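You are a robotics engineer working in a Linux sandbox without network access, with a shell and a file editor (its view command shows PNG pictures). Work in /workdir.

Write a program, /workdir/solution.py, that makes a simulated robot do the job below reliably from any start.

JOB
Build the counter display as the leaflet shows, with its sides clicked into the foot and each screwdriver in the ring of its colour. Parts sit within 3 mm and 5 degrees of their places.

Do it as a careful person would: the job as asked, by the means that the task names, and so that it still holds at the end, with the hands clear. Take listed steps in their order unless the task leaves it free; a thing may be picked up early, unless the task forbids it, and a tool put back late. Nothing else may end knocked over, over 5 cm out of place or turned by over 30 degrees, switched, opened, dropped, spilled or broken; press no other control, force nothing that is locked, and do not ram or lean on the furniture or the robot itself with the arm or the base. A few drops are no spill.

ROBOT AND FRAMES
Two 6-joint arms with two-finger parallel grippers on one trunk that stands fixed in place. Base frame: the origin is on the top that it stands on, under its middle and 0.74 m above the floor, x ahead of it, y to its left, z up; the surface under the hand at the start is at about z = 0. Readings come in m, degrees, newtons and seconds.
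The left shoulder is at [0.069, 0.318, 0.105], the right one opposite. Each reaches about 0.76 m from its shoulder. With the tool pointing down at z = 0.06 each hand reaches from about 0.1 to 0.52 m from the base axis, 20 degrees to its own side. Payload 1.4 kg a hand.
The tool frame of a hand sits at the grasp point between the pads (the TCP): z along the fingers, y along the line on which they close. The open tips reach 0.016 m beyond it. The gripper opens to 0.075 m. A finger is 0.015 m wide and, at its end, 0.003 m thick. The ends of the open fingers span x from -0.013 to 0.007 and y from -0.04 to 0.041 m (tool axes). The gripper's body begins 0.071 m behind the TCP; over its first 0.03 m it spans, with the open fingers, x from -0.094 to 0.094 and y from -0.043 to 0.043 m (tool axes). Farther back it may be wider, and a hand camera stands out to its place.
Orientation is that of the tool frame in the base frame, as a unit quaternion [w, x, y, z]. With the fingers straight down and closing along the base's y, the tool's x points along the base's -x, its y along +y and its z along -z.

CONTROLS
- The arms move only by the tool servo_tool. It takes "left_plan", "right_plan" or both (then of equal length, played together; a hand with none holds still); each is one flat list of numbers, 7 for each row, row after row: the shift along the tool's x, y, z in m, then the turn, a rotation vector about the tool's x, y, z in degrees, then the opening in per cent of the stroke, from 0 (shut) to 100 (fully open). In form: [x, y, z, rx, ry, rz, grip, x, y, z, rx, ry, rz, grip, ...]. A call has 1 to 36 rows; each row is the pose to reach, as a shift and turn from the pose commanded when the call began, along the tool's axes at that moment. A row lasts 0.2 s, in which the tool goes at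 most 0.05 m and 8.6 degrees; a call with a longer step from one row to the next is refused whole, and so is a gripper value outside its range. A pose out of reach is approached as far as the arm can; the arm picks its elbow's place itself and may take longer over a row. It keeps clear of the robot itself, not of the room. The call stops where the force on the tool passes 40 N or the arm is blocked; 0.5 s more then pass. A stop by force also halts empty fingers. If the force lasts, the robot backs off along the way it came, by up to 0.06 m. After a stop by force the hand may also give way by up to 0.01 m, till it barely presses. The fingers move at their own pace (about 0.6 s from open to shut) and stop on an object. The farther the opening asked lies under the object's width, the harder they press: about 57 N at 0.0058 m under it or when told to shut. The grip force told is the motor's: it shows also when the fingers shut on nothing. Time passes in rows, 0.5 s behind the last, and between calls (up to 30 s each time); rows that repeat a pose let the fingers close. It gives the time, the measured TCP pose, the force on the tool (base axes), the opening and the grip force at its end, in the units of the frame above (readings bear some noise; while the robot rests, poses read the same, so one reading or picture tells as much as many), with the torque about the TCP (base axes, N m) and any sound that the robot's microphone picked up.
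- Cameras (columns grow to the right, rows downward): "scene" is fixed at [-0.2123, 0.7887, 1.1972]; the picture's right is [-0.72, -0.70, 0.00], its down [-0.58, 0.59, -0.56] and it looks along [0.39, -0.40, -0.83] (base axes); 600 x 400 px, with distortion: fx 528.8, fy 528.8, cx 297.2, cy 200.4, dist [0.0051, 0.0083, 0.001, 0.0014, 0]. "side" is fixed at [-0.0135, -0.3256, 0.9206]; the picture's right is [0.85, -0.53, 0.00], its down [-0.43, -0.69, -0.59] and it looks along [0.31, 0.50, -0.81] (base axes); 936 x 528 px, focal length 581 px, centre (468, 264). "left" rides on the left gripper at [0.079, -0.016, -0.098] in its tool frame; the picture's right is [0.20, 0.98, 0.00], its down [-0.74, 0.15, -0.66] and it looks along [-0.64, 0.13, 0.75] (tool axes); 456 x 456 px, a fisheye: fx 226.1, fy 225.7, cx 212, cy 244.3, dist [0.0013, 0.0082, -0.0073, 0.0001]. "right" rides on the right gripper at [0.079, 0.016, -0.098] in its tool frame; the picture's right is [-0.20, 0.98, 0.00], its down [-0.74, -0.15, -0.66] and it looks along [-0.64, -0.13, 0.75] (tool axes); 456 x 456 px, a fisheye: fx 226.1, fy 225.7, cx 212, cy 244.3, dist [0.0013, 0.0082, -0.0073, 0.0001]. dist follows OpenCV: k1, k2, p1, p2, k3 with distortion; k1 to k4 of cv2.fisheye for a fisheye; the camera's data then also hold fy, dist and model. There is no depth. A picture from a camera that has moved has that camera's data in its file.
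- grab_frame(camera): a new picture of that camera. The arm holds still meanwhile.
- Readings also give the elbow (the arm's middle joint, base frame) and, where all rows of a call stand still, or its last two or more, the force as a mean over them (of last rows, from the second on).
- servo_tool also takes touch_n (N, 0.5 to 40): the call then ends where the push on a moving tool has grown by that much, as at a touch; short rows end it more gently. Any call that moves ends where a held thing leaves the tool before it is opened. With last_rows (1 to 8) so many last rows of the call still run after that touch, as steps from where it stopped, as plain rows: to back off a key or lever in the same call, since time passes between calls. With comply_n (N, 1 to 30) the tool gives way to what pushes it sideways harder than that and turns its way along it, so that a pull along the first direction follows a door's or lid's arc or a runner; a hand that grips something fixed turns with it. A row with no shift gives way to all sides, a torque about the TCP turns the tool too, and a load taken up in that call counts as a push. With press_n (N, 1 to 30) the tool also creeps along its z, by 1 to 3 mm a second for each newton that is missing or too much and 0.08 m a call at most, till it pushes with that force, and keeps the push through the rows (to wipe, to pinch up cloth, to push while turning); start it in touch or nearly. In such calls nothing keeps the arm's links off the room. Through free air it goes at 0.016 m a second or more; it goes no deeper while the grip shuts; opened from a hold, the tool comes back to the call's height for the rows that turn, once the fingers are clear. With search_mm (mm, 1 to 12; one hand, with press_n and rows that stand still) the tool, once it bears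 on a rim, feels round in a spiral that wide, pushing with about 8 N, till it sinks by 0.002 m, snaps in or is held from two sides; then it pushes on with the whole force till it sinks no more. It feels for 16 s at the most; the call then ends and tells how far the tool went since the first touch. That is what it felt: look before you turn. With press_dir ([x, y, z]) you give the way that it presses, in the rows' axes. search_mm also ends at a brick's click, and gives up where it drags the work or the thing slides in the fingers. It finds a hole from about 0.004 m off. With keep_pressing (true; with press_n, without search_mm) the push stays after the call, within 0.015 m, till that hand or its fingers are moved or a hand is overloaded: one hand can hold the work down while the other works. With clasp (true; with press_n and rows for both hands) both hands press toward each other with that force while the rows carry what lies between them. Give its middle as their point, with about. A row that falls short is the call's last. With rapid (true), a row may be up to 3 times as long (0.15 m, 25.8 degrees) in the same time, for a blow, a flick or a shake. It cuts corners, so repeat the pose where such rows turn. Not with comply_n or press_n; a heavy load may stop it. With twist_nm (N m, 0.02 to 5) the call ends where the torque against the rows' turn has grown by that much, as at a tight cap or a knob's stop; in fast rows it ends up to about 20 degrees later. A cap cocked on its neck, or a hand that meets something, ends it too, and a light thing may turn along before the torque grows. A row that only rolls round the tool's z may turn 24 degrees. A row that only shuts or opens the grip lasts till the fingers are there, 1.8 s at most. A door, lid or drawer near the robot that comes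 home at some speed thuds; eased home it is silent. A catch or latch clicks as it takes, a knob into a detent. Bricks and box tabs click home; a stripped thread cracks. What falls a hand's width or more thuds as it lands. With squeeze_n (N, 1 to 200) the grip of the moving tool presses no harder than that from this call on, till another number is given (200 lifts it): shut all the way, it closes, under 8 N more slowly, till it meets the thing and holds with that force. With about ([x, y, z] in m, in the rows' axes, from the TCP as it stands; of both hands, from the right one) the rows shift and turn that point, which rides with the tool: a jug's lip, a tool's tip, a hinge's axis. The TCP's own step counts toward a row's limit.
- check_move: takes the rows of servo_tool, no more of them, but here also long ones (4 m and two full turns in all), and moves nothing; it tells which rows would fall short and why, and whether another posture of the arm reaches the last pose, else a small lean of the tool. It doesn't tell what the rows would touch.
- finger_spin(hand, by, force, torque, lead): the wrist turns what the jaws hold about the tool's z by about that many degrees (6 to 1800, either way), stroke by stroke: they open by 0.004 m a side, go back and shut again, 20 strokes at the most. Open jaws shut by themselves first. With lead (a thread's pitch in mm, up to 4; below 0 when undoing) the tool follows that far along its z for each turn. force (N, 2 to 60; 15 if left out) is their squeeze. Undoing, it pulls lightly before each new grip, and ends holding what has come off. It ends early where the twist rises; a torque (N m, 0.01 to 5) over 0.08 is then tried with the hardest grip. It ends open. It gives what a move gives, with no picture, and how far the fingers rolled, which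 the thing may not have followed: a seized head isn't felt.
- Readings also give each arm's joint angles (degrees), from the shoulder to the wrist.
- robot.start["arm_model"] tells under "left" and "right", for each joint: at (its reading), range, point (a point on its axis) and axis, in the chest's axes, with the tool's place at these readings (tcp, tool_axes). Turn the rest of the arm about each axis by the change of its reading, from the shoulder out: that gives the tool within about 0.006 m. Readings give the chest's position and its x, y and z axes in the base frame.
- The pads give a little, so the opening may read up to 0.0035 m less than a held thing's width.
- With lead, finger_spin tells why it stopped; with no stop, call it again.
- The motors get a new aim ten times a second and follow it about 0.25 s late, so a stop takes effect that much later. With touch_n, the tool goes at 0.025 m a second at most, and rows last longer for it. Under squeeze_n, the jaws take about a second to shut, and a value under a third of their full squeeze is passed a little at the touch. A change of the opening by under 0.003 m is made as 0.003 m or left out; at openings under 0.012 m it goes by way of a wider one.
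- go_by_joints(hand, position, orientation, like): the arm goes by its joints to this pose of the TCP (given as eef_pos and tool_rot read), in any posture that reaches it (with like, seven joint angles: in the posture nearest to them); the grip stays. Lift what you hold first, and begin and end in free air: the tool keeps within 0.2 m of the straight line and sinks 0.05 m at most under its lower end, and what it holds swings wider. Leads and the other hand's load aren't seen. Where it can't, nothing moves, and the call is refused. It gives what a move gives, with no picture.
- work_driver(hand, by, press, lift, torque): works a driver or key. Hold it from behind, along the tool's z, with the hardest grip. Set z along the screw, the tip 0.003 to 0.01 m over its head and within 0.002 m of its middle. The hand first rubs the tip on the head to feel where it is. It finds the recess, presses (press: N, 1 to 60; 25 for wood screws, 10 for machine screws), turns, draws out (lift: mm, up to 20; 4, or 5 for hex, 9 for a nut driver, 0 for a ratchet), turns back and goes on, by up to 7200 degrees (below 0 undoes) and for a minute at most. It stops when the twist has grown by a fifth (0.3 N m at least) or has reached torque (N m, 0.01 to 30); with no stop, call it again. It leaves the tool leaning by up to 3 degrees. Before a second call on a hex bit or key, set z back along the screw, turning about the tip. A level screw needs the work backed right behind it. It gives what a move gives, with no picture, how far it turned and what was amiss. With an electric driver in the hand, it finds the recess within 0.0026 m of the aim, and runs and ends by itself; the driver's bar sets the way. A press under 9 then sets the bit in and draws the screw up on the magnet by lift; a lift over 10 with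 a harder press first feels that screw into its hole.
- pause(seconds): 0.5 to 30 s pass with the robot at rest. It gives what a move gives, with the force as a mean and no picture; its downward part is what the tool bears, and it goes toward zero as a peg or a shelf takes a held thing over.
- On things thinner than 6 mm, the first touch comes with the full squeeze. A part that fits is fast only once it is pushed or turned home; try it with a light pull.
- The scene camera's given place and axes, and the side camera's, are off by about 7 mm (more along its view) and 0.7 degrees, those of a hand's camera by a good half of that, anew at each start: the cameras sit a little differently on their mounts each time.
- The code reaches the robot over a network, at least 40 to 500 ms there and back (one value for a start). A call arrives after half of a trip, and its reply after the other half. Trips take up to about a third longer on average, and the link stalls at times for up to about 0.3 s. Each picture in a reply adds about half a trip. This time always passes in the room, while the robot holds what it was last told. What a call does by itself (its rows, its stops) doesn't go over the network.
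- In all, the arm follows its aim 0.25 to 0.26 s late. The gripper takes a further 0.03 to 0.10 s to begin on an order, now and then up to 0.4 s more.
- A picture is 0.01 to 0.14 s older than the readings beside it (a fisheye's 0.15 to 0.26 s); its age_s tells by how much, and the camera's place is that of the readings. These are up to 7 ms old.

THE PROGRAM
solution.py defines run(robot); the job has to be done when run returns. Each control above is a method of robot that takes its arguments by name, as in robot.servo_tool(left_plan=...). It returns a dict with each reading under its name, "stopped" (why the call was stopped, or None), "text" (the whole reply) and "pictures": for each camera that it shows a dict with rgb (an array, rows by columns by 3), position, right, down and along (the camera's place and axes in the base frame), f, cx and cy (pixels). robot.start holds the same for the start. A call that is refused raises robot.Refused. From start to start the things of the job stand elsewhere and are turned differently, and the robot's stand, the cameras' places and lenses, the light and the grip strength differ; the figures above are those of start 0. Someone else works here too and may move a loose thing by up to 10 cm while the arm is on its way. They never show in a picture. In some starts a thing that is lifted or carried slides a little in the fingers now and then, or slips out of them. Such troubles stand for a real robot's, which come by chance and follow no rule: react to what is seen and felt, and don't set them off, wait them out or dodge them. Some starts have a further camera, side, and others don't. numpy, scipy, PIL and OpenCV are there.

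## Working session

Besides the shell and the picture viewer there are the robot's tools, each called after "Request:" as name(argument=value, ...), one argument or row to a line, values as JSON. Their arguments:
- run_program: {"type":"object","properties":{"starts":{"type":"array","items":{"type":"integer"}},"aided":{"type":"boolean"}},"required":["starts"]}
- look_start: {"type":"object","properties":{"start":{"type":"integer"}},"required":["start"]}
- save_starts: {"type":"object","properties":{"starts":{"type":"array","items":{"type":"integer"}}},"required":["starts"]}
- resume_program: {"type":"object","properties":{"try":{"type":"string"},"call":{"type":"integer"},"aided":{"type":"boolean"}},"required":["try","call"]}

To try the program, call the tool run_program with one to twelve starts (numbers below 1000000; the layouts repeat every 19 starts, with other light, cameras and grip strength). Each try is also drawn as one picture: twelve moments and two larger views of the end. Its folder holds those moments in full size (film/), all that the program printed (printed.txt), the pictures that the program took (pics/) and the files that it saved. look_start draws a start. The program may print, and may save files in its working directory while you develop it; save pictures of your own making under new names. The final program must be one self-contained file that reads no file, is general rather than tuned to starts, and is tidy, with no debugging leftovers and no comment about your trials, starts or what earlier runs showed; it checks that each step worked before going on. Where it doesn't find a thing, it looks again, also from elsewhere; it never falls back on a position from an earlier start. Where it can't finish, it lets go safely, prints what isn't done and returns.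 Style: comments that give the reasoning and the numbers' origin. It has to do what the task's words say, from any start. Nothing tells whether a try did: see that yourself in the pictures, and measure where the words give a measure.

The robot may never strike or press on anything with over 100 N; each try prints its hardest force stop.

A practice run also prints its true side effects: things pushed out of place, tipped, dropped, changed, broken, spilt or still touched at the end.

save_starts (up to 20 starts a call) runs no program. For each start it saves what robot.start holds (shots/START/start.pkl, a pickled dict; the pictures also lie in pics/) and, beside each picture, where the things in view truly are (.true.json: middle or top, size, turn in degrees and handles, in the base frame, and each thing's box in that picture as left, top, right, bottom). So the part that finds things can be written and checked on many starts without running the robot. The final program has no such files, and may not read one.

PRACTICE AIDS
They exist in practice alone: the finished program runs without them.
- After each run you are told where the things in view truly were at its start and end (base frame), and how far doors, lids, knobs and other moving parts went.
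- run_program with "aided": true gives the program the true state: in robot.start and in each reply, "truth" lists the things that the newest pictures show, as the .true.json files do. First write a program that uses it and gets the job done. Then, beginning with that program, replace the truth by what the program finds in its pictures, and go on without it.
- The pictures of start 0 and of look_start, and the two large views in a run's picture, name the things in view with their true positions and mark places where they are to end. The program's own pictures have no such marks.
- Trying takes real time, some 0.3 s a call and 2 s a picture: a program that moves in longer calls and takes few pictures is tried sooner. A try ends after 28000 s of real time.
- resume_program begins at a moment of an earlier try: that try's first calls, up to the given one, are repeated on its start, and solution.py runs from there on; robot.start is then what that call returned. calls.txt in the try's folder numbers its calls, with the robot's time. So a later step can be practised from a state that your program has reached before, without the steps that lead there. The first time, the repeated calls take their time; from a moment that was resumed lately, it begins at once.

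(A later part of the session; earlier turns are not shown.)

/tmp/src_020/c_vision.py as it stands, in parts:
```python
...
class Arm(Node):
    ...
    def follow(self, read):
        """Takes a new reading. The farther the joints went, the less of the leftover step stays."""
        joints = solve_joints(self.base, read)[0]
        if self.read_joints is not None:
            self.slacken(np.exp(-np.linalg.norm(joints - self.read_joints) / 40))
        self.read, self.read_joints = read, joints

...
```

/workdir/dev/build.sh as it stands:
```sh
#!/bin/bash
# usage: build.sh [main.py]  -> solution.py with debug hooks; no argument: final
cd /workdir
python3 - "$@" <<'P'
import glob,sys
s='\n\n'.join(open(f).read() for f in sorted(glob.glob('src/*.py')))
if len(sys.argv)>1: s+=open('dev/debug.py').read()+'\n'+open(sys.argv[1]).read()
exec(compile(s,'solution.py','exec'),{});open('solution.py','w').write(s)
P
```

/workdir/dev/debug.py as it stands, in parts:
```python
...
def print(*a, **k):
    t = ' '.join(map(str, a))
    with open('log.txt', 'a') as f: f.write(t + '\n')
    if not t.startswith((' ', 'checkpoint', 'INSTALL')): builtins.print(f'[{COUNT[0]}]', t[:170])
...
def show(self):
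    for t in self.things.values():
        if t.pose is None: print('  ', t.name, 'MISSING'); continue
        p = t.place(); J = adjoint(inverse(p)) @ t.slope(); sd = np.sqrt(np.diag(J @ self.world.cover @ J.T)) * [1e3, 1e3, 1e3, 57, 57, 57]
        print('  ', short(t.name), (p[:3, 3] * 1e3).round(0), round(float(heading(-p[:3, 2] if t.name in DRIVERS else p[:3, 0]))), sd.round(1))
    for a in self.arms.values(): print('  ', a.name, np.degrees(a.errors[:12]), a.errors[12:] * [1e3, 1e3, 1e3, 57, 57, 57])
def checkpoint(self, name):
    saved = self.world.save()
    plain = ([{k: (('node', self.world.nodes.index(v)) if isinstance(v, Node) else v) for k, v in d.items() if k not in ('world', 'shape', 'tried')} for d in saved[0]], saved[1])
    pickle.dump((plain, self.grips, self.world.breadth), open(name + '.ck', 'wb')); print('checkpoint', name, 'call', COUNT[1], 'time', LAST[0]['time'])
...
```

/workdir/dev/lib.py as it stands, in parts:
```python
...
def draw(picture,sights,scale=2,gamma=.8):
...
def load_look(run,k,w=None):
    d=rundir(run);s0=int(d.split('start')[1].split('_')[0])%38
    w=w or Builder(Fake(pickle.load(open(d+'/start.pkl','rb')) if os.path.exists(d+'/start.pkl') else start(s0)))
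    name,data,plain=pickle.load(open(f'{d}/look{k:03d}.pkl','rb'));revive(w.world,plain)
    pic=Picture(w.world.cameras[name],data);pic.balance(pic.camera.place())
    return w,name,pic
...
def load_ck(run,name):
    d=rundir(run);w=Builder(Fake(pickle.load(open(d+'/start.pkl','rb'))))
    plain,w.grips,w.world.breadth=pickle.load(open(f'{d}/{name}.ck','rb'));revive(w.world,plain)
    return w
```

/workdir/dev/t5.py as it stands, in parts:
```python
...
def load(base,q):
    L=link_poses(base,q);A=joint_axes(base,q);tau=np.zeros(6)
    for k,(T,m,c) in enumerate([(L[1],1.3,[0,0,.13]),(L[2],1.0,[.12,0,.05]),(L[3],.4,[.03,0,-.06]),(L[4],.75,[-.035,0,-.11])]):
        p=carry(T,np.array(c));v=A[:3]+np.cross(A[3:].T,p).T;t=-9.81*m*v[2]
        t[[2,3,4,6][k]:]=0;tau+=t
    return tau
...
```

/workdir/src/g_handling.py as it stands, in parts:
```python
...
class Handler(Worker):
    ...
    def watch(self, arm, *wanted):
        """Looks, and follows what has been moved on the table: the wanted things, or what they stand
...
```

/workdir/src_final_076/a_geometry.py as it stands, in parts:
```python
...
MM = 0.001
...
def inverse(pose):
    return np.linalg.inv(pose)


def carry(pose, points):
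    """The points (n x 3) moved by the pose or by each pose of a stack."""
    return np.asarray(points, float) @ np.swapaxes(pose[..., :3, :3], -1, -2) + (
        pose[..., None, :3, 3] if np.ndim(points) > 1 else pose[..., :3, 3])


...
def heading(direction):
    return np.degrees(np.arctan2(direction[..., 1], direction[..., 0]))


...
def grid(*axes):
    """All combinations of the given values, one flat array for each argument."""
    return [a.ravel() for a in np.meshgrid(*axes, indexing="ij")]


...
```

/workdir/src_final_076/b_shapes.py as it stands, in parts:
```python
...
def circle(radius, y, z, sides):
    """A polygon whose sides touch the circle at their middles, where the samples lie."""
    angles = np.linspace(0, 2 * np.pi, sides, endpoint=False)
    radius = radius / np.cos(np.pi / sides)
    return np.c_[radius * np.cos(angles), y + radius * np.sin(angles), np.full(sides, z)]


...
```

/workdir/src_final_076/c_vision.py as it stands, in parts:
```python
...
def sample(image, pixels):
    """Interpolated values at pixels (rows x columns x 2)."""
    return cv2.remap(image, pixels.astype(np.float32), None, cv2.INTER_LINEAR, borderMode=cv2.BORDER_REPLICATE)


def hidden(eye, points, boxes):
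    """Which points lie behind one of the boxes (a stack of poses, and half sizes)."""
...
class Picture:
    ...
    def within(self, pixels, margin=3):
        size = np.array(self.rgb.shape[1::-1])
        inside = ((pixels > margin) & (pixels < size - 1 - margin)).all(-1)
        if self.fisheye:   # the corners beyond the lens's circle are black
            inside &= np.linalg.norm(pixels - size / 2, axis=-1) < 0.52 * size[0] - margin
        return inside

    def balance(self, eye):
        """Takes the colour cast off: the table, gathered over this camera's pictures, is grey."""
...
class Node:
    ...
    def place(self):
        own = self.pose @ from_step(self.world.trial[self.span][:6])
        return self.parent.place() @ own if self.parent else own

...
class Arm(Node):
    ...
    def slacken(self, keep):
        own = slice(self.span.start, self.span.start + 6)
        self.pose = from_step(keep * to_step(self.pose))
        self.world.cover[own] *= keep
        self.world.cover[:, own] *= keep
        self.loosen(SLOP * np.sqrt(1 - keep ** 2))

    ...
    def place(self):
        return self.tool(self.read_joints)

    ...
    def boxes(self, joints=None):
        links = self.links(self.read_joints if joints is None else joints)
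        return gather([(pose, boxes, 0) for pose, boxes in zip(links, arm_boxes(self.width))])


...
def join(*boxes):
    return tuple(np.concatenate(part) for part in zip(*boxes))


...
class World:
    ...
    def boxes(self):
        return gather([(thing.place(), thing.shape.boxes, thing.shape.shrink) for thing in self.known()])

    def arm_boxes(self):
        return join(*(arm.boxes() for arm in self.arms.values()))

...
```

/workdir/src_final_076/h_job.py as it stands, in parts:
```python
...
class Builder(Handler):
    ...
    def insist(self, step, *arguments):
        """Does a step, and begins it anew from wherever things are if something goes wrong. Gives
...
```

View /workdir/v/m231.png

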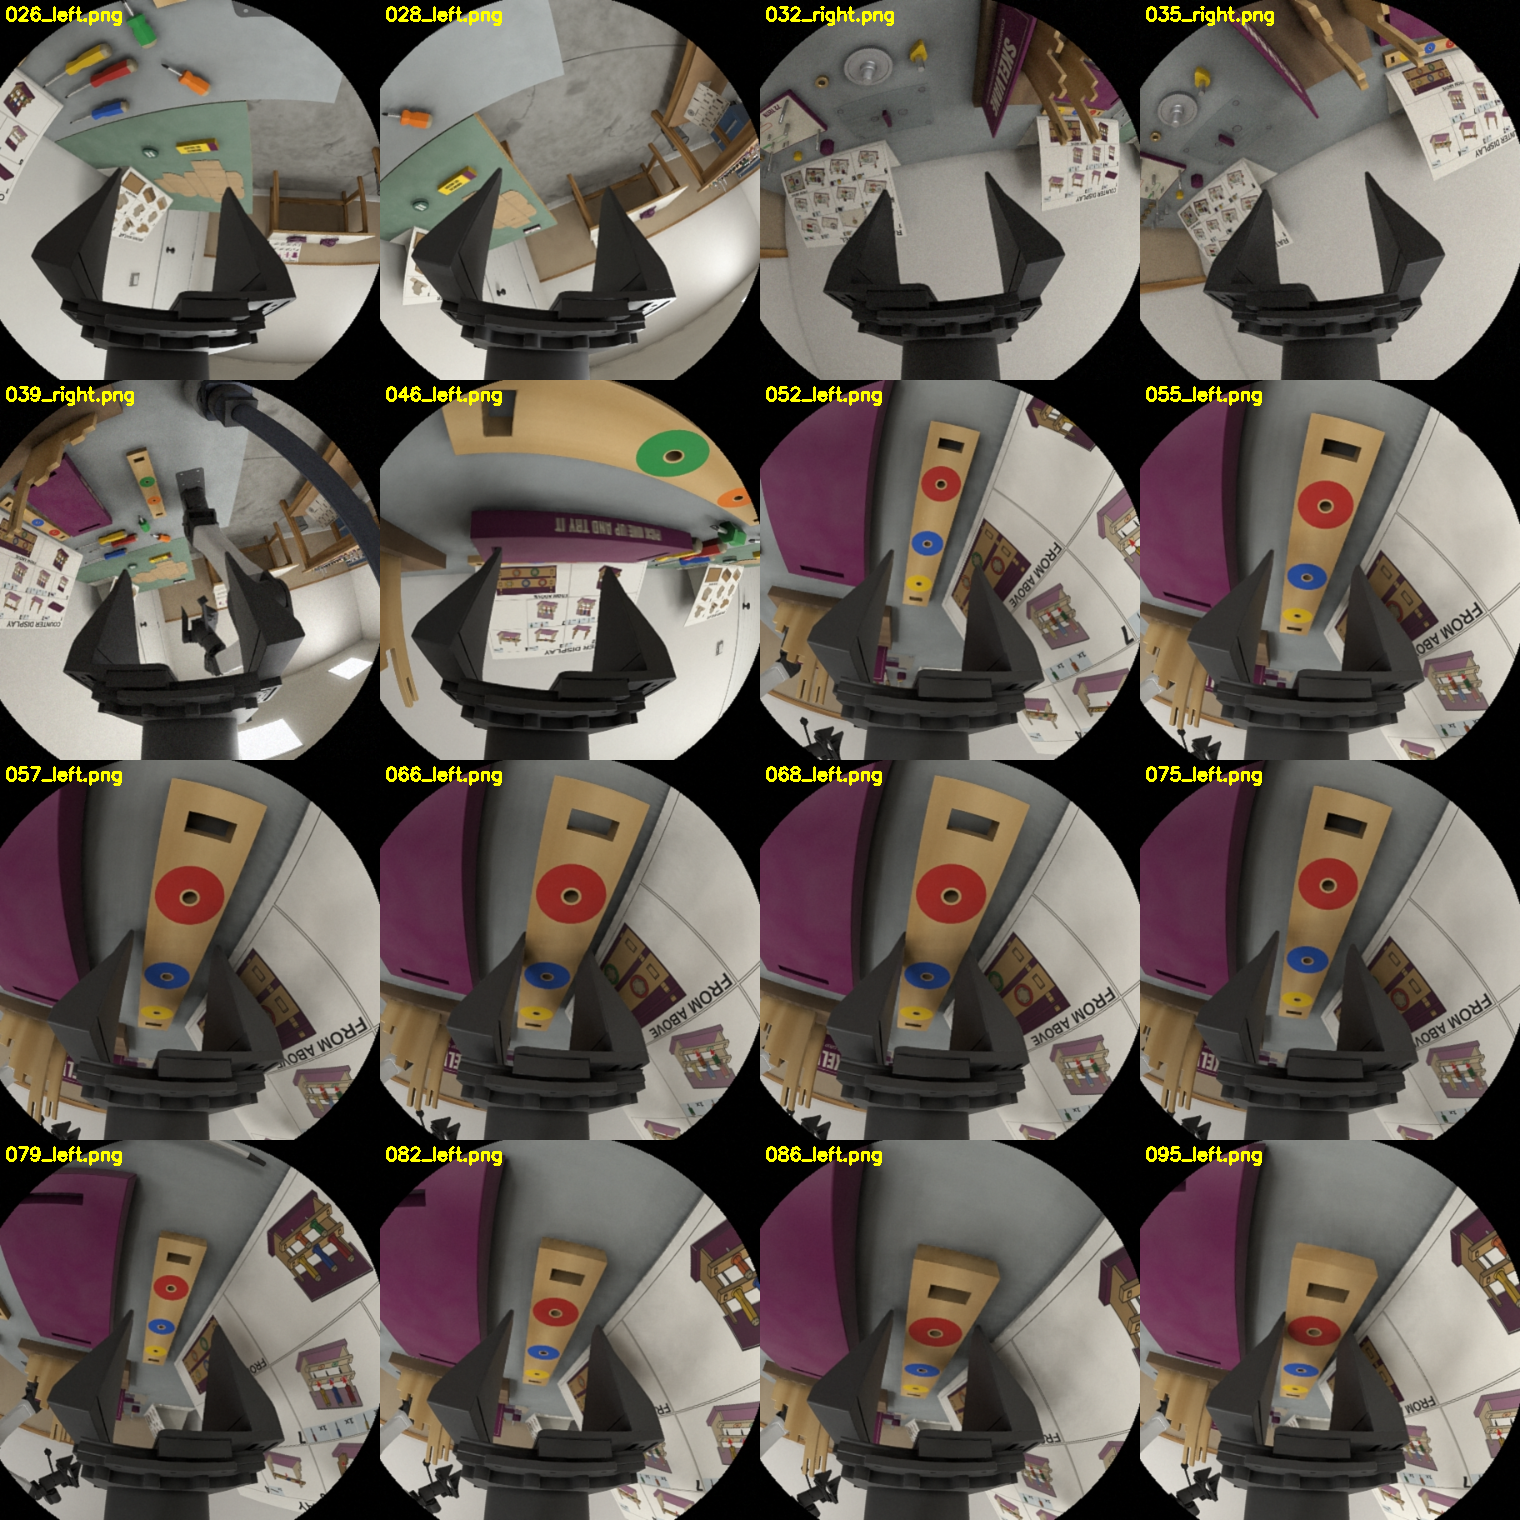

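View /workdir/runs/076_start231/film.png

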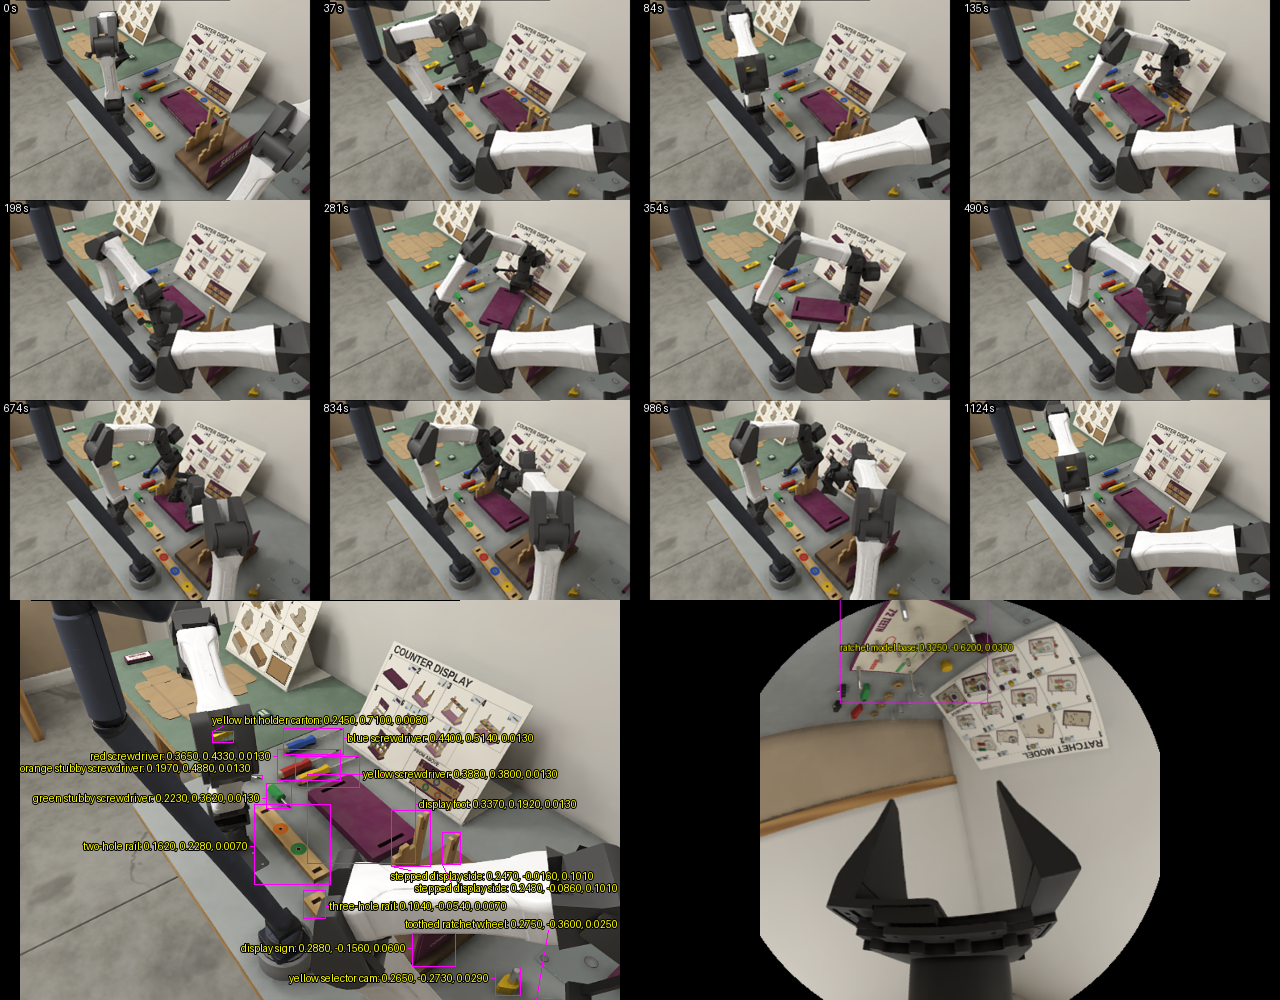

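```bash
cd /workdir; cat > dev/x31.py <<'EOF'

def run(robot):
    self = Builder(robot); self.insist(self.survey); checkpoint(self, 'survey'); show(self)
    self.insist(self.face_front); print('front', heading(self.things['foot'].place()[:3, 0]))
EOF
dev/build.sh dev/x31.py
```

```text
(no output)
```

Request:
run_program(
  starts=[231],
)

```text
start 231: the program ran to its end; ended at 171 s after 55 calls; force stops 0; side effects: none; picture: runs/077_start231/film.png
truly, at the start (base frame, m): display foot middle [0.351, 0.159, 0.013], turned -95.0 degrees; display sign middle [0.288, -0.156, 0.06], turned 1.0 degrees; green stubby screwdriver middle [0.223, 0.362, 0.013], turned -3.0 degrees; orange stubby screwdriver middle [0.197, 0.488, 0.013], turned 36.0 degrees; two-hole rail middle [0.162, 0.228, 0.007], turned 88.0 degrees; red screwdriver middle [0.365, 0.433, 0.013], turned 90.0 degrees; blue screwdriver middle [0.44, 0.514, 0.013], turned 87.0 degrees; yellow screwdriver middle [0.388, 0.38, 0.013], turned 87.0 degrees; three-hole rail middle [0.465, 0.165, 0.007], turned -90.0 degrees; stepped display side middle [0.247, -0.016, 0.101], turned -89.0 degrees; stepped display side middle [0.248, -0.086, 0.101], turned -89.0 degrees; clear model cover middle [0.425, -0.37, 0.012], turned -90.0 degrees; yellow selector cam middle [0.265, -0.273, 0.029], turned -20.0 degrees; toothed ratchet wheel middle [0.275, -0.36, 0.025], turned -90.0 degrees; yellow bit holder carton middle [0.245, 0.71, 0.008], turned 5.0 degrees; wide bronze bush middle [0.27, -0.45, 0.005], turned -90.0 degrees
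truly, at the end (base frame, m): display foot middle [0.351, 0.159, 0.013], turned -95.0 degrees; display sign middle [0.288, -0.156, 0.06], turned 1.0 degrees; green stubby screwdriver middle [0.223, 0.362, 0.013], turned -3.0 degrees; orange stubby screwdriver middle [0.197, 0.488, 0.013], turned 36.0 degrees; two-hole rail middle [0.162, 0.228, 0.007], turned 88.0 degrees; red screwdriver middle [0.365, 0.433, 0.013], turned 90.0 degrees; blue screwdriver middle [0.44, 0.514, 0.013], turned 87.0 degrees; yellow screwdriver middle [0.388, 0.38, 0.013], turned 87.0 degrees; three-hole rail middle [0.465, 0.165, 0.007], turned -90.0 degrees; stepped display side middle [0.247, -0.016, 0.101], turned -89.0 degrees; stepped display side middle [0.248, -0.086, 0.101], turned -89.0 degrees; slotted panel rest middle [0.288, -0.086, 0.013], turned -89.0 degrees; wide bronze bush middle [0.27, -0.45, 0.005], turned -90.0 degrees; toothed ratchet wheel middle [0.275, -0.36, 0.025], turned -90.0 degrees; ratchet model base middle [0.325, -0.62, 0.037], turned -90.0 degrees; yellow selector cam middle [0.265, -0.273, 0.029], turned -20.0 degrees
truly, parts that move: brown mailer right inner wall turns from 90 (shut) to 0 (open) degrees: -0 at the start, -0 to -0 on the way, -0 at the end
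[39] front -4.594295054298089
```

```bash
cd /workdir; cp final_076.py solution.py; d=$(ls -d runs/077*); ls $d | tr '\n' ' '; cut -c1-200 $d/log.txt | tail -42; cp $(ls $d/look*.jpg | tail -1) v/last.jpg; cat dev/lib.py; grep -n "def foot_shape" -A22 src/b_shapes.py
```

```text
calls.txt film film.png front.ck glide.txt log.txt look001.jpg look001.pkl look002.jpg look002.pkl look003.jpg look003.pkl look004.jpg look004.pkl look005.jpg look005.pkl look006.jpg look006.pkl look007.jpg look007.pkl look008.jpg look008.pkl look009.jpg look009.pkl look010.jpg look010.pkl look011.jpg look011.pkl look012.jpg look012.pkl look013.jpg look013.pkl look014.jpg look014.pkl look015.jpg look015.pkl look016.jpg look016.pkl look017.jpg look017.pkl look018.jpg look018.pkl look019.jpg look019.pkl look020.jpg look020.pkl look021.jpg look021.pkl look022.jpg look022.pkl look023.jpg look023.pkl look024.jpg look024.pkl look025.jpg look025.pkl look026.jpg look026.pkl look027.jpg look027.pkl look028.jpg look028.pkl look029.jpg look029.pkl look030.jpg look030.pkl look031.jpg look031.pkl look032.jpg look032.pkl look033.jpg look033.pkl look034.jpg look034.pkl look035.jpg look035.pkl look036.jpg look036.pkl look037.jpg look037.pkl look038.jpg look038.pkl look039.jpg look039.pkl pics printed.txt solution.py start.pkl survey.ck   look 31 left c42 t126 [ 1.8 -2.1  1.8 -0.4 -0.1  0.1] foot:0.93/119 rest:0.79/67 leaflet:0.94/24 sign:0.78/60 first:0.84/116 second:0.84/113 three:0.79/62 two:0.93/129 yellow:0.84/37 blue:0.68/18 re
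  look 32 left c42 t126 [ 0.1 -0.1  0.1 -0.  -0.   0. ] foot:0.93/119 rest:0.78/67 leaflet:0.94/24 sign:0.77/60 first:0.85/116 second:0.84/113 three:0.79/62 two:0.93/129 yellow:0.83/37 blue:0.68/18 re
  look 33 right c46 t140 [-4.6 -1.5  0.1 -0.4  0.3  0.2] foot:0.94/17 rest:0.77/34 leaflet:0.81/29 sign:0.95/38 second:0.91/9 three:0.81/73
  look 34 right c46 t140 [-0.  -0.3  0.3  0.   0.   0. ] foot:0.94/17 rest:0.77/34 leaflet:0.81/29 sign:0.98/38 second:0.91/9 three:0.81/73
  look 35 right c48 t145 [-1.8 -1.1 -2.7 -0.3  0.2  0.6] foot:0.73/55 rest:0.88/92 leaflet:0.90/31 sign:0.89/87 first:0.92/123 second:0.95/137 three:0.77/49 two:0.95/74 yellow:0.85/31 blue:0.78/27 red
  look 36 right c48 t145 [-0.   0.2  0.3  0.   0.  -0. ] foot:0.73/55 rest:0.88/92 leaflet:0.91/31 sign:0.89/87 first:0.92/123 second:0.95/137 three:0.75/49 two:0.95/74 yellow:0.83/31 blue:0.78/27 red
  look 37 right c50 t150 [-0.5  1.3 -0.3 -0.4  0.1 -0.2] foot:0.88/150 rest:0.96/33 leaflet:0.82/54 sign:0.82/47 first:0.96/77 second:0.97/121 three:0.92/133 two:0.97/69 yellow:0.87/41 blue:0.83/36 re
  look 38 right c50 t150 [-0.1  0.2  0.1 -0.   0.  -0. ] foot:0.88/150 rest:0.94/33 leaflet:0.84/54 sign:0.80/47 first:0.96/77 second:0.97/121 three:0.93/133 two:0.97/69 yellow:0.87/41 blue:0.83/36 re
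checkpoint survey call 52 time 159.0
   foot [350. 155.  -0.] -5 [3.5 3.2 0.1 0.  0.  0.4]
   rest [288. -91.   0.] 1 [3.7 3.2 0.1 0.  0.  0.4]
   leaflet [508. 242.   2.] 1 [3.2 3.7 1.7 0.2 0.2 0.4]
   sign [ 289. -161.    4.] 91 [3.2 4.  0.3 0.1 0.2 0.4]
   first [247. -21.  25.] 1 [3.6 3.2 0.3 0.1 0.1 0.5]
   second [248. -91.  25.] 1 [3.8 3.2 0.3 0.1 0.1 0.5]
   three [465. 162.  -0.] 0 [3.5 3.5 0.1 0.  0.  0.4]
   two [160. 223.  -0.] 178 [3.5 3.3 0.1 0.  0.  0.4]
   yellow [387. 377.  13.] -2 [0.2 3.3 4.  0.4 0.2 1. ]
   blue [438. 512.  12.] -2 [0.2 3.4 4.6 0.5 0.2 1. ]
   red [364. 430.  12.] 0 [0.2 3.2 4.2 0.4 0.2 0.9]
   orange [198. 477.  13.] -54 [0.2 4.1 3.6 0.5 0.4 1.1]
   green [220. 348.  13.] -92 [0.2 3.9 3.2 0.5 0.4 1.1]
   left [ 0.48  0.6  -0.27 -0.07  0.87  2.68  0.    0.11  0.1   0.45  0.46  0.58] [-0.88 -5.11  1.6  -0.03 -1.07 -0.04]
   right [-0.17  0.08 -0.51 -4.53 -1.52  1.08  0.    0.13 -0.04  0.22  0.72  0.61] [-19.62  -7.46   3.92  -0.32  -0.5   -0.2 ]
  look 39 left c55 t171 [-2.6 -1.2 -0.7  0.2  0.5 -0.1] three:0.00/15 foot:0.71/162 rest:1.00/8 leaflet:0.84/38 first:0.74/11 two:0.97/77 yellow:0.80/50 blue:0.82/31 red:0.74/40 green:0.72/27
   foot [349. 154.  -0.] -5 [3.4 3.2 0.1 0.  0.  0.4]
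   rest [287. -91.   0.] 1 [3.7 3.2 0.1 0.  0.  0.4]
   leaflet [508. 242.   2.] 1 [3.1 3.7 1.6 0.2 0.2 0.4]
   sign [ 288. -162.    4.] 91 [3.2 4.  0.3 0.1 0.2 0.4]
   first [246. -22.  25.] 1 [3.5 3.2 0.2 0.1 0.1 0.5]
   second [247. -92.  25.] 1 [3.7 3.2 0.3 0.1 0.1 0.5]
   three [464. 161.  -0.] 0 [3.4 3.5 0.1 0.  0.  0.4]
   two [159. 223.  -0.] 178 [3.4 3.2 0.1 0.  0.  0.4]
   yellow [387. 377.  13.] -2 [0.2 3.2 3.9 0.4 0.1 0.9]
   blue [438. 511.  12.] -2 [0.2 3.3 4.5 0.5 0.2 1. ]
   red [363. 429.  12.] 1 [0.2 3.2 4.1 0.4 0.2 0.9]
   orange [198. 476.  13.] -54 [0.2 4.  3.5 0.5 0.4 1.1]
   green [219. 347.  13.] -92 [0.2 3.8 3.2 0.5 0.3 1. ]
   left [ 0.59  0.55 -0.16 -0.28  1.    2.75  0.    0.12  0.1   0.67  0.56  0.6 ] [-1.5  -5.67  1.52  0.02 -1.1  -0.03]
   right [-0.14  0.09 -0.55 -4.53 -1.52  1.08  0.    0.13 -0.03  0.23  0.72  0.61] [-20.2   -8.03   3.86  -0.32  -0.51  -0.22]
checkpoint front call 55 time 170.9
front -4.594295054298089
import time,glob,pickle,json,sys,os
src=''.join(open(f).read()+'\n\n' for f in sorted(glob.glob('/workdir/src/*.py')))
open('/tmp/sol_all.py','w').write(src)
exec(compile(src,'/tmp/sol_all.py','exec'))
np.set_printoptions(precision=2,suppress=True,linewidth=170)
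def start(s): return pickle.load(open(f'/workdir/shots/{s}/start.pkl','rb'))
def truth(s):
    out=[]
    for k in (s,(s+19)%38):
        for f in sorted(glob.glob(f'/workdir/shots/{k}/pics/*.true.json')):
            if k!=s and False: continue
            for t in json.load(open(f))['things']:
                if not any(o['name']==t['name'] and np.abs(np.subtract(o['centre'],t['centre'])).max()<.02 for o in out): out.append(t)
        break
    return out
def true_poses(tr):
    P={};sides=[]
    for t in tr:
        n=t['name'];c=np.array(t['centre']);y=t['yaw']
        if n=='display foot': P['foot']=shift(c[0],c[1],0)@turn(2,y+90)
        elif n.endswith('rail'): P[n]=shift(c[0],c[1],c[2]-.007)@turn(2,y+90)
        elif n=='slotted panel rest': P['rest']=shift(c[0],c[1],0)@turn(2,y+90)
        elif n=='display sign': P['sign']=shift(c[0],c[1],c[2]-.055)@turn(2,y+90)
        elif n=='stepped display side': sides.append(shift(c[0],c[1],c[2]-.076)@turn(2,y+90))
        elif n.endswith('screwdriver') and n.split()[0]+' driver' in DRIVERS and t['size'][2] in (.096,.2):
            st='stubby' in n
            # tip heading = yaw-90
            P[n.split()[0]+' driver']=shift(c[0],c[1],.0125)@turn(2,y-90)@turn(1,-90)@shift(z=-.008 if st else 0)
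    sides.sort(key=lambda p:-p[1,3])
    for n,p in zip(('first side','second side'),sides): P[n]=p
    return P
def draw(picture,sights,scale=2,gamma=.8):
    im=(255*(picture.data['rgb']/255.)**gamma).astype('uint8')[...,::-1]
    im=cv2.resize(im,None,fx=scale,fy=scale,interpolation=cv2.INTER_CUBIC)
    eye=picture.camera.place()
    for s in sights:
        px,_=s.project(eye)
        ok=np.ones(len(px),bool)
        if hasattr(s,'found'): ok=(np.abs(((s.found-px)*s.normals).sum(1))<1.2)&(s.clear>.2)
        for p,o in zip(px,ok):
            q=((p+.5)*scale-.5).round().astype(int)
            if 0<=q[0]<im.shape[1] and 0<=q[1]<im.shape[0]: im[q[1],q[0]]=(0,255,0) if o else (0,0,255); 
            if scale>=2 and 0<=q[0]<im.shape[1]-1 and 0<=q[1]<im.shape[0]-1: im[q[1]:q[1]+2,q[0]:q[0]+2]=im[q[1],q[0]]
    return im
def tile(ims,cols,out):
    h=max(i.shape[0] for i in ims);w=max(i.shape[1] for i in ims)
    o=[np.pad(i,((0,h-i.shape[0]),(0,w-i.shape[1]),(0,0))) for i in ims]
    while len(o)%cols:o.append(o[0]*0)
    cv2.imwrite(out,np.vstack([np.hstack(o[i:i+cols]) for i in range(0,len(o),cols)]))
def truth(s):
    out=[]
    for k in (s%19,s%19+19):
        for f in sorted(glob.glob(f'/workdir/shots/{k}/pics/*.true.json')):
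            for t in json.load(open(f))['things']:
                if not any(o['name']==t['name'] and np.abs(np.subtract(o['centre'],t['centre'])).max()<.03 for o in out): out.append(t)
    return out
def revive(world, plain):
    world.restore(([{k: (world.nodes[v[1]] if isinstance(v, tuple) and v[0] == 'node' else v) for k, v in d.items()} for d in plain[0]], plain[1].astype(float)))
def mmdeg(T): return to_step(T) * [1e3, 1e3, 1e3, 57.3, 57.3, 57.3]
class Fake:
    def __init__(s,st): s.start=st
def rundir(run): return sorted(glob.glob('/workdir/runs/'+run+'*'),key=len)[0]
def load_look(run,k,w=None):
    d=rundir(run);s0=int(d.split('start')[1].split('_')[0])%38
    w=w or Builder(Fake(pickle.load(open(d+'/start.pkl','rb')) if os.path.exists(d+'/start.pkl') else start(s0)))
    name,data,plain=pickle.load(open(f'{d}/look{k:03d}.pkl','rb'));revive(w.world,plain)
    pic=Picture(w.world.cameras[name],data);pic.balance(pic.camera.place())
    return w,name,pic
def _follow(self, read):
    self.read = read; self.read_joints = solve_joints(self.base, read)[0]; self.aim = read
Arm.follow = _follow
def load_ck(run,name):
    d=rundir(run);w=Builder(Fake(pickle.load(open(d+'/start.pkl','rb'))))
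    plain,w.grips,w.world.breadth=pickle.load(open(f'{d}/{name}.ck','rb'));revive(w.world,plain)
    return w
112:def foot_shape():
113-    shape = board(66, 130, FOOT_TOP, PURPLE, 5)
114-    for y in (-SIDE_Y, SIDE_Y):
115-        shape.outline(rectangle(35.3, 4.9, FOOT_TOP, y), (0, 0, 1), PURPLE, OPENING, 2.5, hole=True)
116-    shape.probe(np.linspace(-58, 58, 5), [-123, -90, -45, 0, 45, 90, 123], FOOT_TOP, PURPLE)
117-    shape.probe([-80, 80], np.linspace(-120, 120, 7), FOOT_TOP / 2, PURPLE, -1)
118-    shape.probe(np.linspace(-55, 55, 4), [-144, 144], FOOT_TOP / 2, PURPLE, -1)
119-    return shape
120-
121-
122-def rail_shape(rings):
123-    shape = board(20, 128, RAIL_TOP, WOOD, 4)
124-    for y in (-SIDE_Y, SIDE_Y):
125-        shape.outline(rectangle(10.3, 4.9, RAIL_TOP, y), (0, 0, 1), WOOD, OPENING, 2.5, hole=True)
126-    for colour, y in rings.items():
127-        shape.outline(circle(18, y, RAIL_TOP, 28), (0, 0, 1), colour, PRINT)
128-        shape.outline(circle(5.5, y, RAIL_TOP, 8), (0, 0, 1), colour, PRINT, hole=True)
129-        shape.probe([-9, 9], [y - 9, y + 9], RAIL_TOP, colour)
130-        shape.probe([-12, 12], y, RAIL_TOP, colour)
131-        shape.probe(0, [y - 12, y + 12], RAIL_TOP, colour)
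132-        shape.probe([-12, 12], [y - 25, y + 25], RAIL_TOP, WOOD)
133-    shape.probe([-14, 14], [-122, -100, 100, 122], RAIL_TOP, WOOD)
134-    shape.probe([-32, 32], np.linspace(-120, 120, 7), RAIL_TOP / 2, WOOD, -1)
```

View /workdir/v/last.jpg

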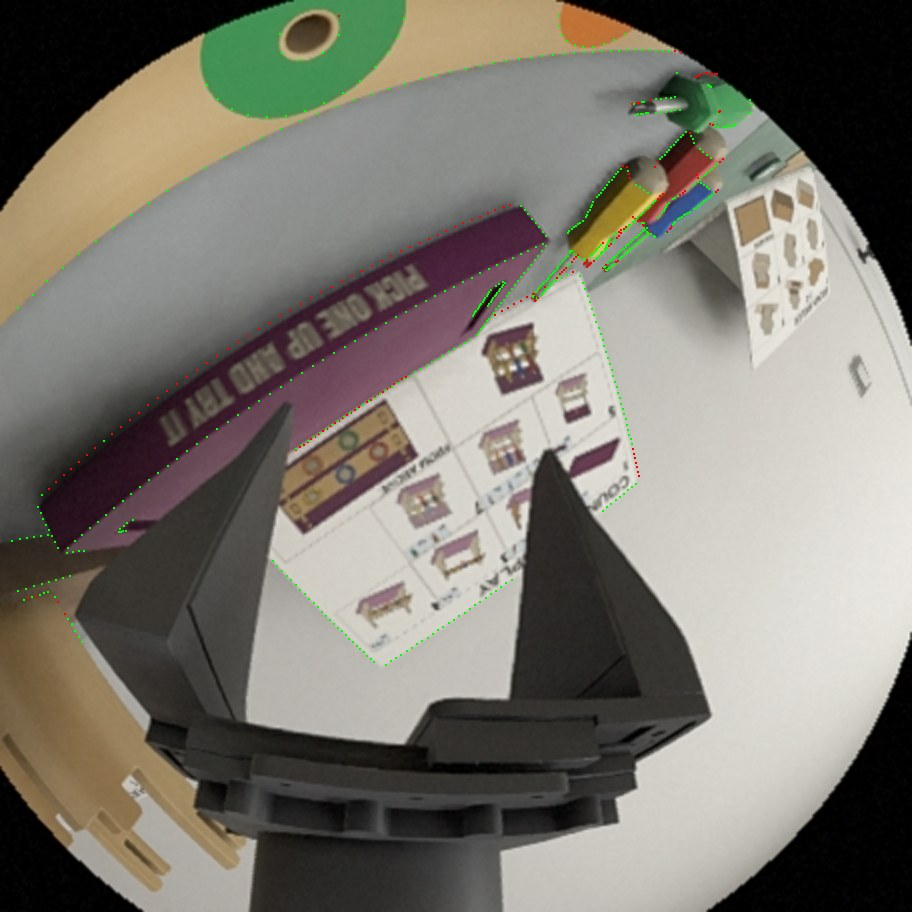

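```bash
cd /workdir; sed -n '/^class Picture/,/^class Sight/p' src/c_vision.py | head -120; sed -n '/    def set_foot/,/    def post/p' src/h_job.py; cat runs/076_start231/pics/046_left.json; cat > dev/t143.py <<'EOF'
exec(open('/workdir/dev/lib.py').read())
w=load_ck('077_start231','survey'); arm=w.arms['left']
_,_,p0=load_look('077_start231',39)
w2,_,_=load_look('077_start231',39); a2=w2.arms['left']
def eye(d): 
    T=np.eye(4); T[:3,0],T[:3,1],T[:3,2],T[:3,3]=d['right'],d['down'],d['along'],d['position']; return T
mount=inverse(a2.read)@eye(p0.data)
d=json.load(open('/workdir/runs/076_start231/pics/046_left.json')); d={**p0.data,**{k:v for k,v in d.items() if k in p0.data}}
d['rgb']=cv2.imread('/workdir/runs/076_start231/pics/046_left.png')[...,::-1].copy()
arm.follow(eye(d)@inverse(mount)); arm.slacken(0.05)
pic=Picture(arm.camera,d); pic.balance(arm.camera.place())
w.snap=lambda n: pic
foot=w.things['foot']
picture,s=w.watch(arm,foot); print({t.name:round(x.support,2) for t,x in s.items()}, foot.place()[:3,3])
y, z = grid(np.arange(-115, 116, 5.0), [10, 13, 16])
face, middle, ends = np.c_[np.full(len(y), -66.0), y, z] * MM, np.abs(y) < 55, np.abs(y) > 75
E, points = arm.camera.place(), carry(foot.place(), face)
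pixels = picture.pixels(carry(inverse(E), points))
seen = picture.within(pixels) & ~hidden(E[:3, 3], points, join(w.world.boxes(), w.world.arm_boxes()))
green = sample(picture.rgb, pixels[None])[0, :, 1]
print((seen&middle).sum(),(seen&ends).sum(),green[seen & middle].mean(), np.median(green[seen & ends]), green[ends].reshape(-1,3).T)
im=draw(picture,s.values())
for p in pixels: cv2.circle(im,tuple((p*2+.5).astype(int)),1,(0,255,255),-1)
cv2.imwrite('/workdir/v/last.jpg',im)
EOF
python3 dev/t143.py
```

```text
class Picture:
    def __init__(self, camera, data):
        self.camera, self.data = camera, data
        self.fisheye = data.get("model") == "fisheye"
        self.rgb = data["rgb"].astype(np.float32)
        self.tones = np.sqrt(self.rgb)   # evens out the grain between light and dark
        self.maps = {}

    def pixels(self, local):
        """Where points in the camera's axes are drawn."""
        data, k = self.data, self.data.get("dist", np.zeros(5))
        x, y, z = np.moveaxis(local, -1, 0)
        if self.fisheye:
            radius = np.hypot(x, y) + 1e-12
            angle = np.minimum(np.arctan2(radius, z), 1.4)
            scale = angle * np.polyval([*k[3::-1], 1], angle * angle) / radius
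            x, y = x * scale, y * scale
        else:
            x, y = np.clip([x, y] / np.maximum(z, 1e-3), -2, 2)
            square = x * x + y * y
            scale = np.polyval([k[4], k[1], k[0], 1], square)
            x, y = (x * scale + 2 * k[2] * x * y + k[3] * (square + 2 * x * x),
                    y * scale + 2 * k[3] * x * y + k[2] * (square + 2 * y * y))
        return np.stack([data["f"] * x + data["cx"], data.get("fy", data["f"]) * y + data["cy"]], -1)

    def within(self, pixels, margin=3):
        size = np.array(self.rgb.shape[1::-1])
        inside = ((pixels > margin) & (pixels < size - 1 - margin)).all(-1)
        if self.fisheye:   # the corners beyond the lens's circle are black
            inside &= np.linalg.norm(pixels - size / 2, axis=-1) < 0.52 * size[0] - margin
        return inside

    def balance(self, eye):
        """Takes the colour cast off: the table, gathered over this camera's pictures, is grey."""
        table = np.stack(grid(np.arange(0.05, 0.5, 0.02), np.arange(-0.4, 0.5, 0.02), 0.0), -1)
        pixels = self.pixels(carry(inverse(eye), table))
        smooth = cv2.GaussianBlur(self.rgb, (0, 0), 0.6)
        seen = sample(smooth, pixels[None])[0][self.within(pixels)]
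        greys = chroma(seen)[(np.abs(chroma(seen)).max(-1) < 0.25) & (seen.min(-1) > 55)]
        self.camera.greys = np.vstack([self.camera.greys, greys])[:3000]
        self.chroma = chroma(smooth) - np.median(self.camera.greys, 0).astype(np.float32)
        self.light = smooth.max(-1)

    def likeness(self, colour):
        """How well each pixel fits the material: 0 to 1."""
        if colour not in self.maps:
            grey = ramp(np.abs(self.chroma).max(-1), 0.45, 0.25)
            if colour == BLACK:
                value = grey * ramp(self.light, 90, 60)
            elif colour == STEEL:
                value = grey
            else:
                a, b, faded, scatter = COLOURS[colour]
                share = np.clip(self.chroma @ np.float32([a, b]) / (a * a + b * b), faded, 1.3)
                miss = np.hypot(self.chroma[..., 0] - share * a, self.chroma[..., 1] - share * b)
                value = ramp(miss, 1.6 * scatter, 0.7 * scatter)
                if colour == PAPER:
                    value = value * ramp(self.light / np.median(self.light[self.light > 55]), 1.05, 1.3)
            self.maps[colour] = value.astype(np.float32)
        return self.maps[colour]

    def probe(self, shape, poses, eye, boxes):
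        """For each pose of a stack: how much of the shape's colours the picture shows (-1 to 1),
        and the share of its probes that are in view."""
        pixels = self.pixels(carry(inverse(eye) @ poses, shape.probes[:, :3]))
        seen = self.within(pixels) & (sample(self.blocked(eye, boxes), pixels) < 0.5)
        total, share = np.zeros((2, len(poses)))
        colours, signs = shape.probes[:, 3:].T
        wanted = np.unique(colours[signs > 0])
        for colour in wanted:
            values = sample(self.likeness(int(colour)), pixels)
            inner, outer = (colours == colour) & (signs > 0), (colours == colour) & (signs < 0)
            total += ((2 * values - 1) * seen)[:, inner].mean(1)
            share += seen[:, inner].mean(1)
            if outer.any():
                total -= (values * seen)[:, outer].mean(1)
        return total / len(wanted), share / len(wanted)

    def blocked(self, eye, boxes):
        """A mask of what the arms cover."""
        if "arms" not in self.maps:
            mask = np.zeros(self.rgb.shape[:2], np.float32)
            lattice = np.stack(grid(*[np.linspace(-1, 1, 4)] * 3), -1)
            for pose, half in zip(*boxes):
                local = carry(inverse(eye) @ pose, lattice * half)
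                if (local[:, 2] > 0.02).sum() > 8:
                    cv2.fillConvexPoly(mask, cv2.convexHull(self.pixels(local[local[:, 2] > 0.02]).astype(np.int32)), 1)
            self.maps["arms"] = mask
        return self.maps["arms"]

    def trace(self, pixels, normals, reach, colours, kinds):
        """Looks along each normal, `reach` pixels either way, for the edge that is expected there.
        Gives how far out it lies and how clear it is (0 to 1)."""
        steps = np.arange(-np.ceil(reach.max()) - 3, np.ceil(reach.max()) + 3.1, 0.5)
        lines = pixels[:, None] + steps[:, None] * normals[:, None]
        along = (normals[:, ::-1] * [1, -1])[:, None]
        tones = sum(sample(self.tones, lines + k * along) for k in (-0.8, 0, 0.8)) / 3
        change = cv2.GaussianBlur(tones[:, 2:] - tones[:, :-2], (5, 1), 1.0)[:, 4:-4]
        contrast = np.linalg.norm(change, axis=-1)
        like = np.zeros(lines.shape[:2], np.float32)
        for colour in np.unique(colours):
            like[colours == colour] = sample(self.likeness(int(colour)), lines[colours == colour])
        inner = np.maximum(like[:, 2:-8], like[:, :-10] * 0.8)
        outer = np.minimum(like[:, 8:-2], like[:, 10:])
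        kind, darker = kinds[:, None], change.sum(-1) < 0
        fits = np.select([kind == RIM, kind == OPENING, colours[:, None] == STEEL],
                         [0.7 * np.maximum(inner, outer) * (0.4 + 0.6 * np.minimum(inner, outer)), inner * darker, 0.7],
                         inner * (1 - 0.55 * outer))
        peak = np.zeros_like(fits, bool)
        peak[:, 1:-1] = (contrast[:, 1:-1] >= contrast[:, :-2]) & (contrast[:, 1:-1] > contrast[:, 2:])
        steps = steps[5:-5]
        clear = peak * fits * ramp(contrast, 0.12, 0.4) * (0.6 + 0.4 * ramp(contrast, 0.4, 2.0))
        clear = clear * (np.abs(steps) <= reach[:, None])
        best = np.clip((clear * np.exp(-0.7 * (steps / reach[:, None]) ** 2)).argmax(1), 1, len(steps) - 2)
        rows = np.arange(len(best))
        before, at, after = (contrast[rows, best + k] for k in (-1, 0, 1))
        fine = np.clip(0.5 * (before - after) / np.minimum(before - 2 * at + after, -1e-6), -0.5, 0.5)
        return steps[best] + 0.5 * fine, clear[rows, best]


    def set_foot(self):
        """Step 1. The arms can only build with the front roughly toward them and at a fair
        distance, so a foot that lies otherwise is slid there."""
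        foot = self.things["foot"]
        for _ in range(10):
            if foot.lost is not None:
                self.search(foot)
            if abs(heading(foot.place()[:3, 0])) < 25 and self.outlook() > 0.3:
                return
            self.put_down()
            way, asides = turning_way(self.world)
            if asides:
                thing, spots = asides.popitem()
                holds = holds_for(thing)
                self.lay_down(thing, spots[self.obtain(thing, lambda: spots, holds.lift)], holds)
            else:
                self.slide(way)
        raise Trouble("the foot would not slide to where the arms can build")

    def post(self, seat):
{"position": [0.1112, 0.1157, 0.0703], "right": [-0.2355, 0.9719, 0.0062], "down": [0.0266, 0.0, 0.9996], "along": [0.9715, 0.2356, -0.0259], "f": 226.1, "cx": 212.0, "cy": 244.3, "fy": 225.7, "dist": [0.0013, 0.0082, -0.0073, 0.0001], "model": "fisheye", "age_s": 0.243}{'foot': np.float64(0.15), 'leaflet': np.float64(0.37), 'yellow driver': np.float64(0.29), 'rest': np.float64(1.0), 'first side': np.float64(0.96), 'two-hole rail': np.float64(0.96), 'blue driver': np.float64(0.87), 'red driver': np.float64(0.75), 'green driver': np.float64(0.85)} [ 0.35  0.15 -0.  ]
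63 48 34.53855 68.32617 [[83.67 80.9  76.44 73.   68.09 56.84 47.31 17.63 81.6  51.69 98.44 91.34 89.32 96.59 74.35 80.52]
 [87.59 85.39 81.57 79.75 74.79 68.3  50.08 16.56 42.29 39.47 75.69 68.35 55.26 55.98 35.45 43.98]
 [90.66 92.25 89.59 86.69 86.63 82.38 60.75 20.23 23.34 24.64 24.1  23.53 25.91 25.82 25.47 25.09]]
```

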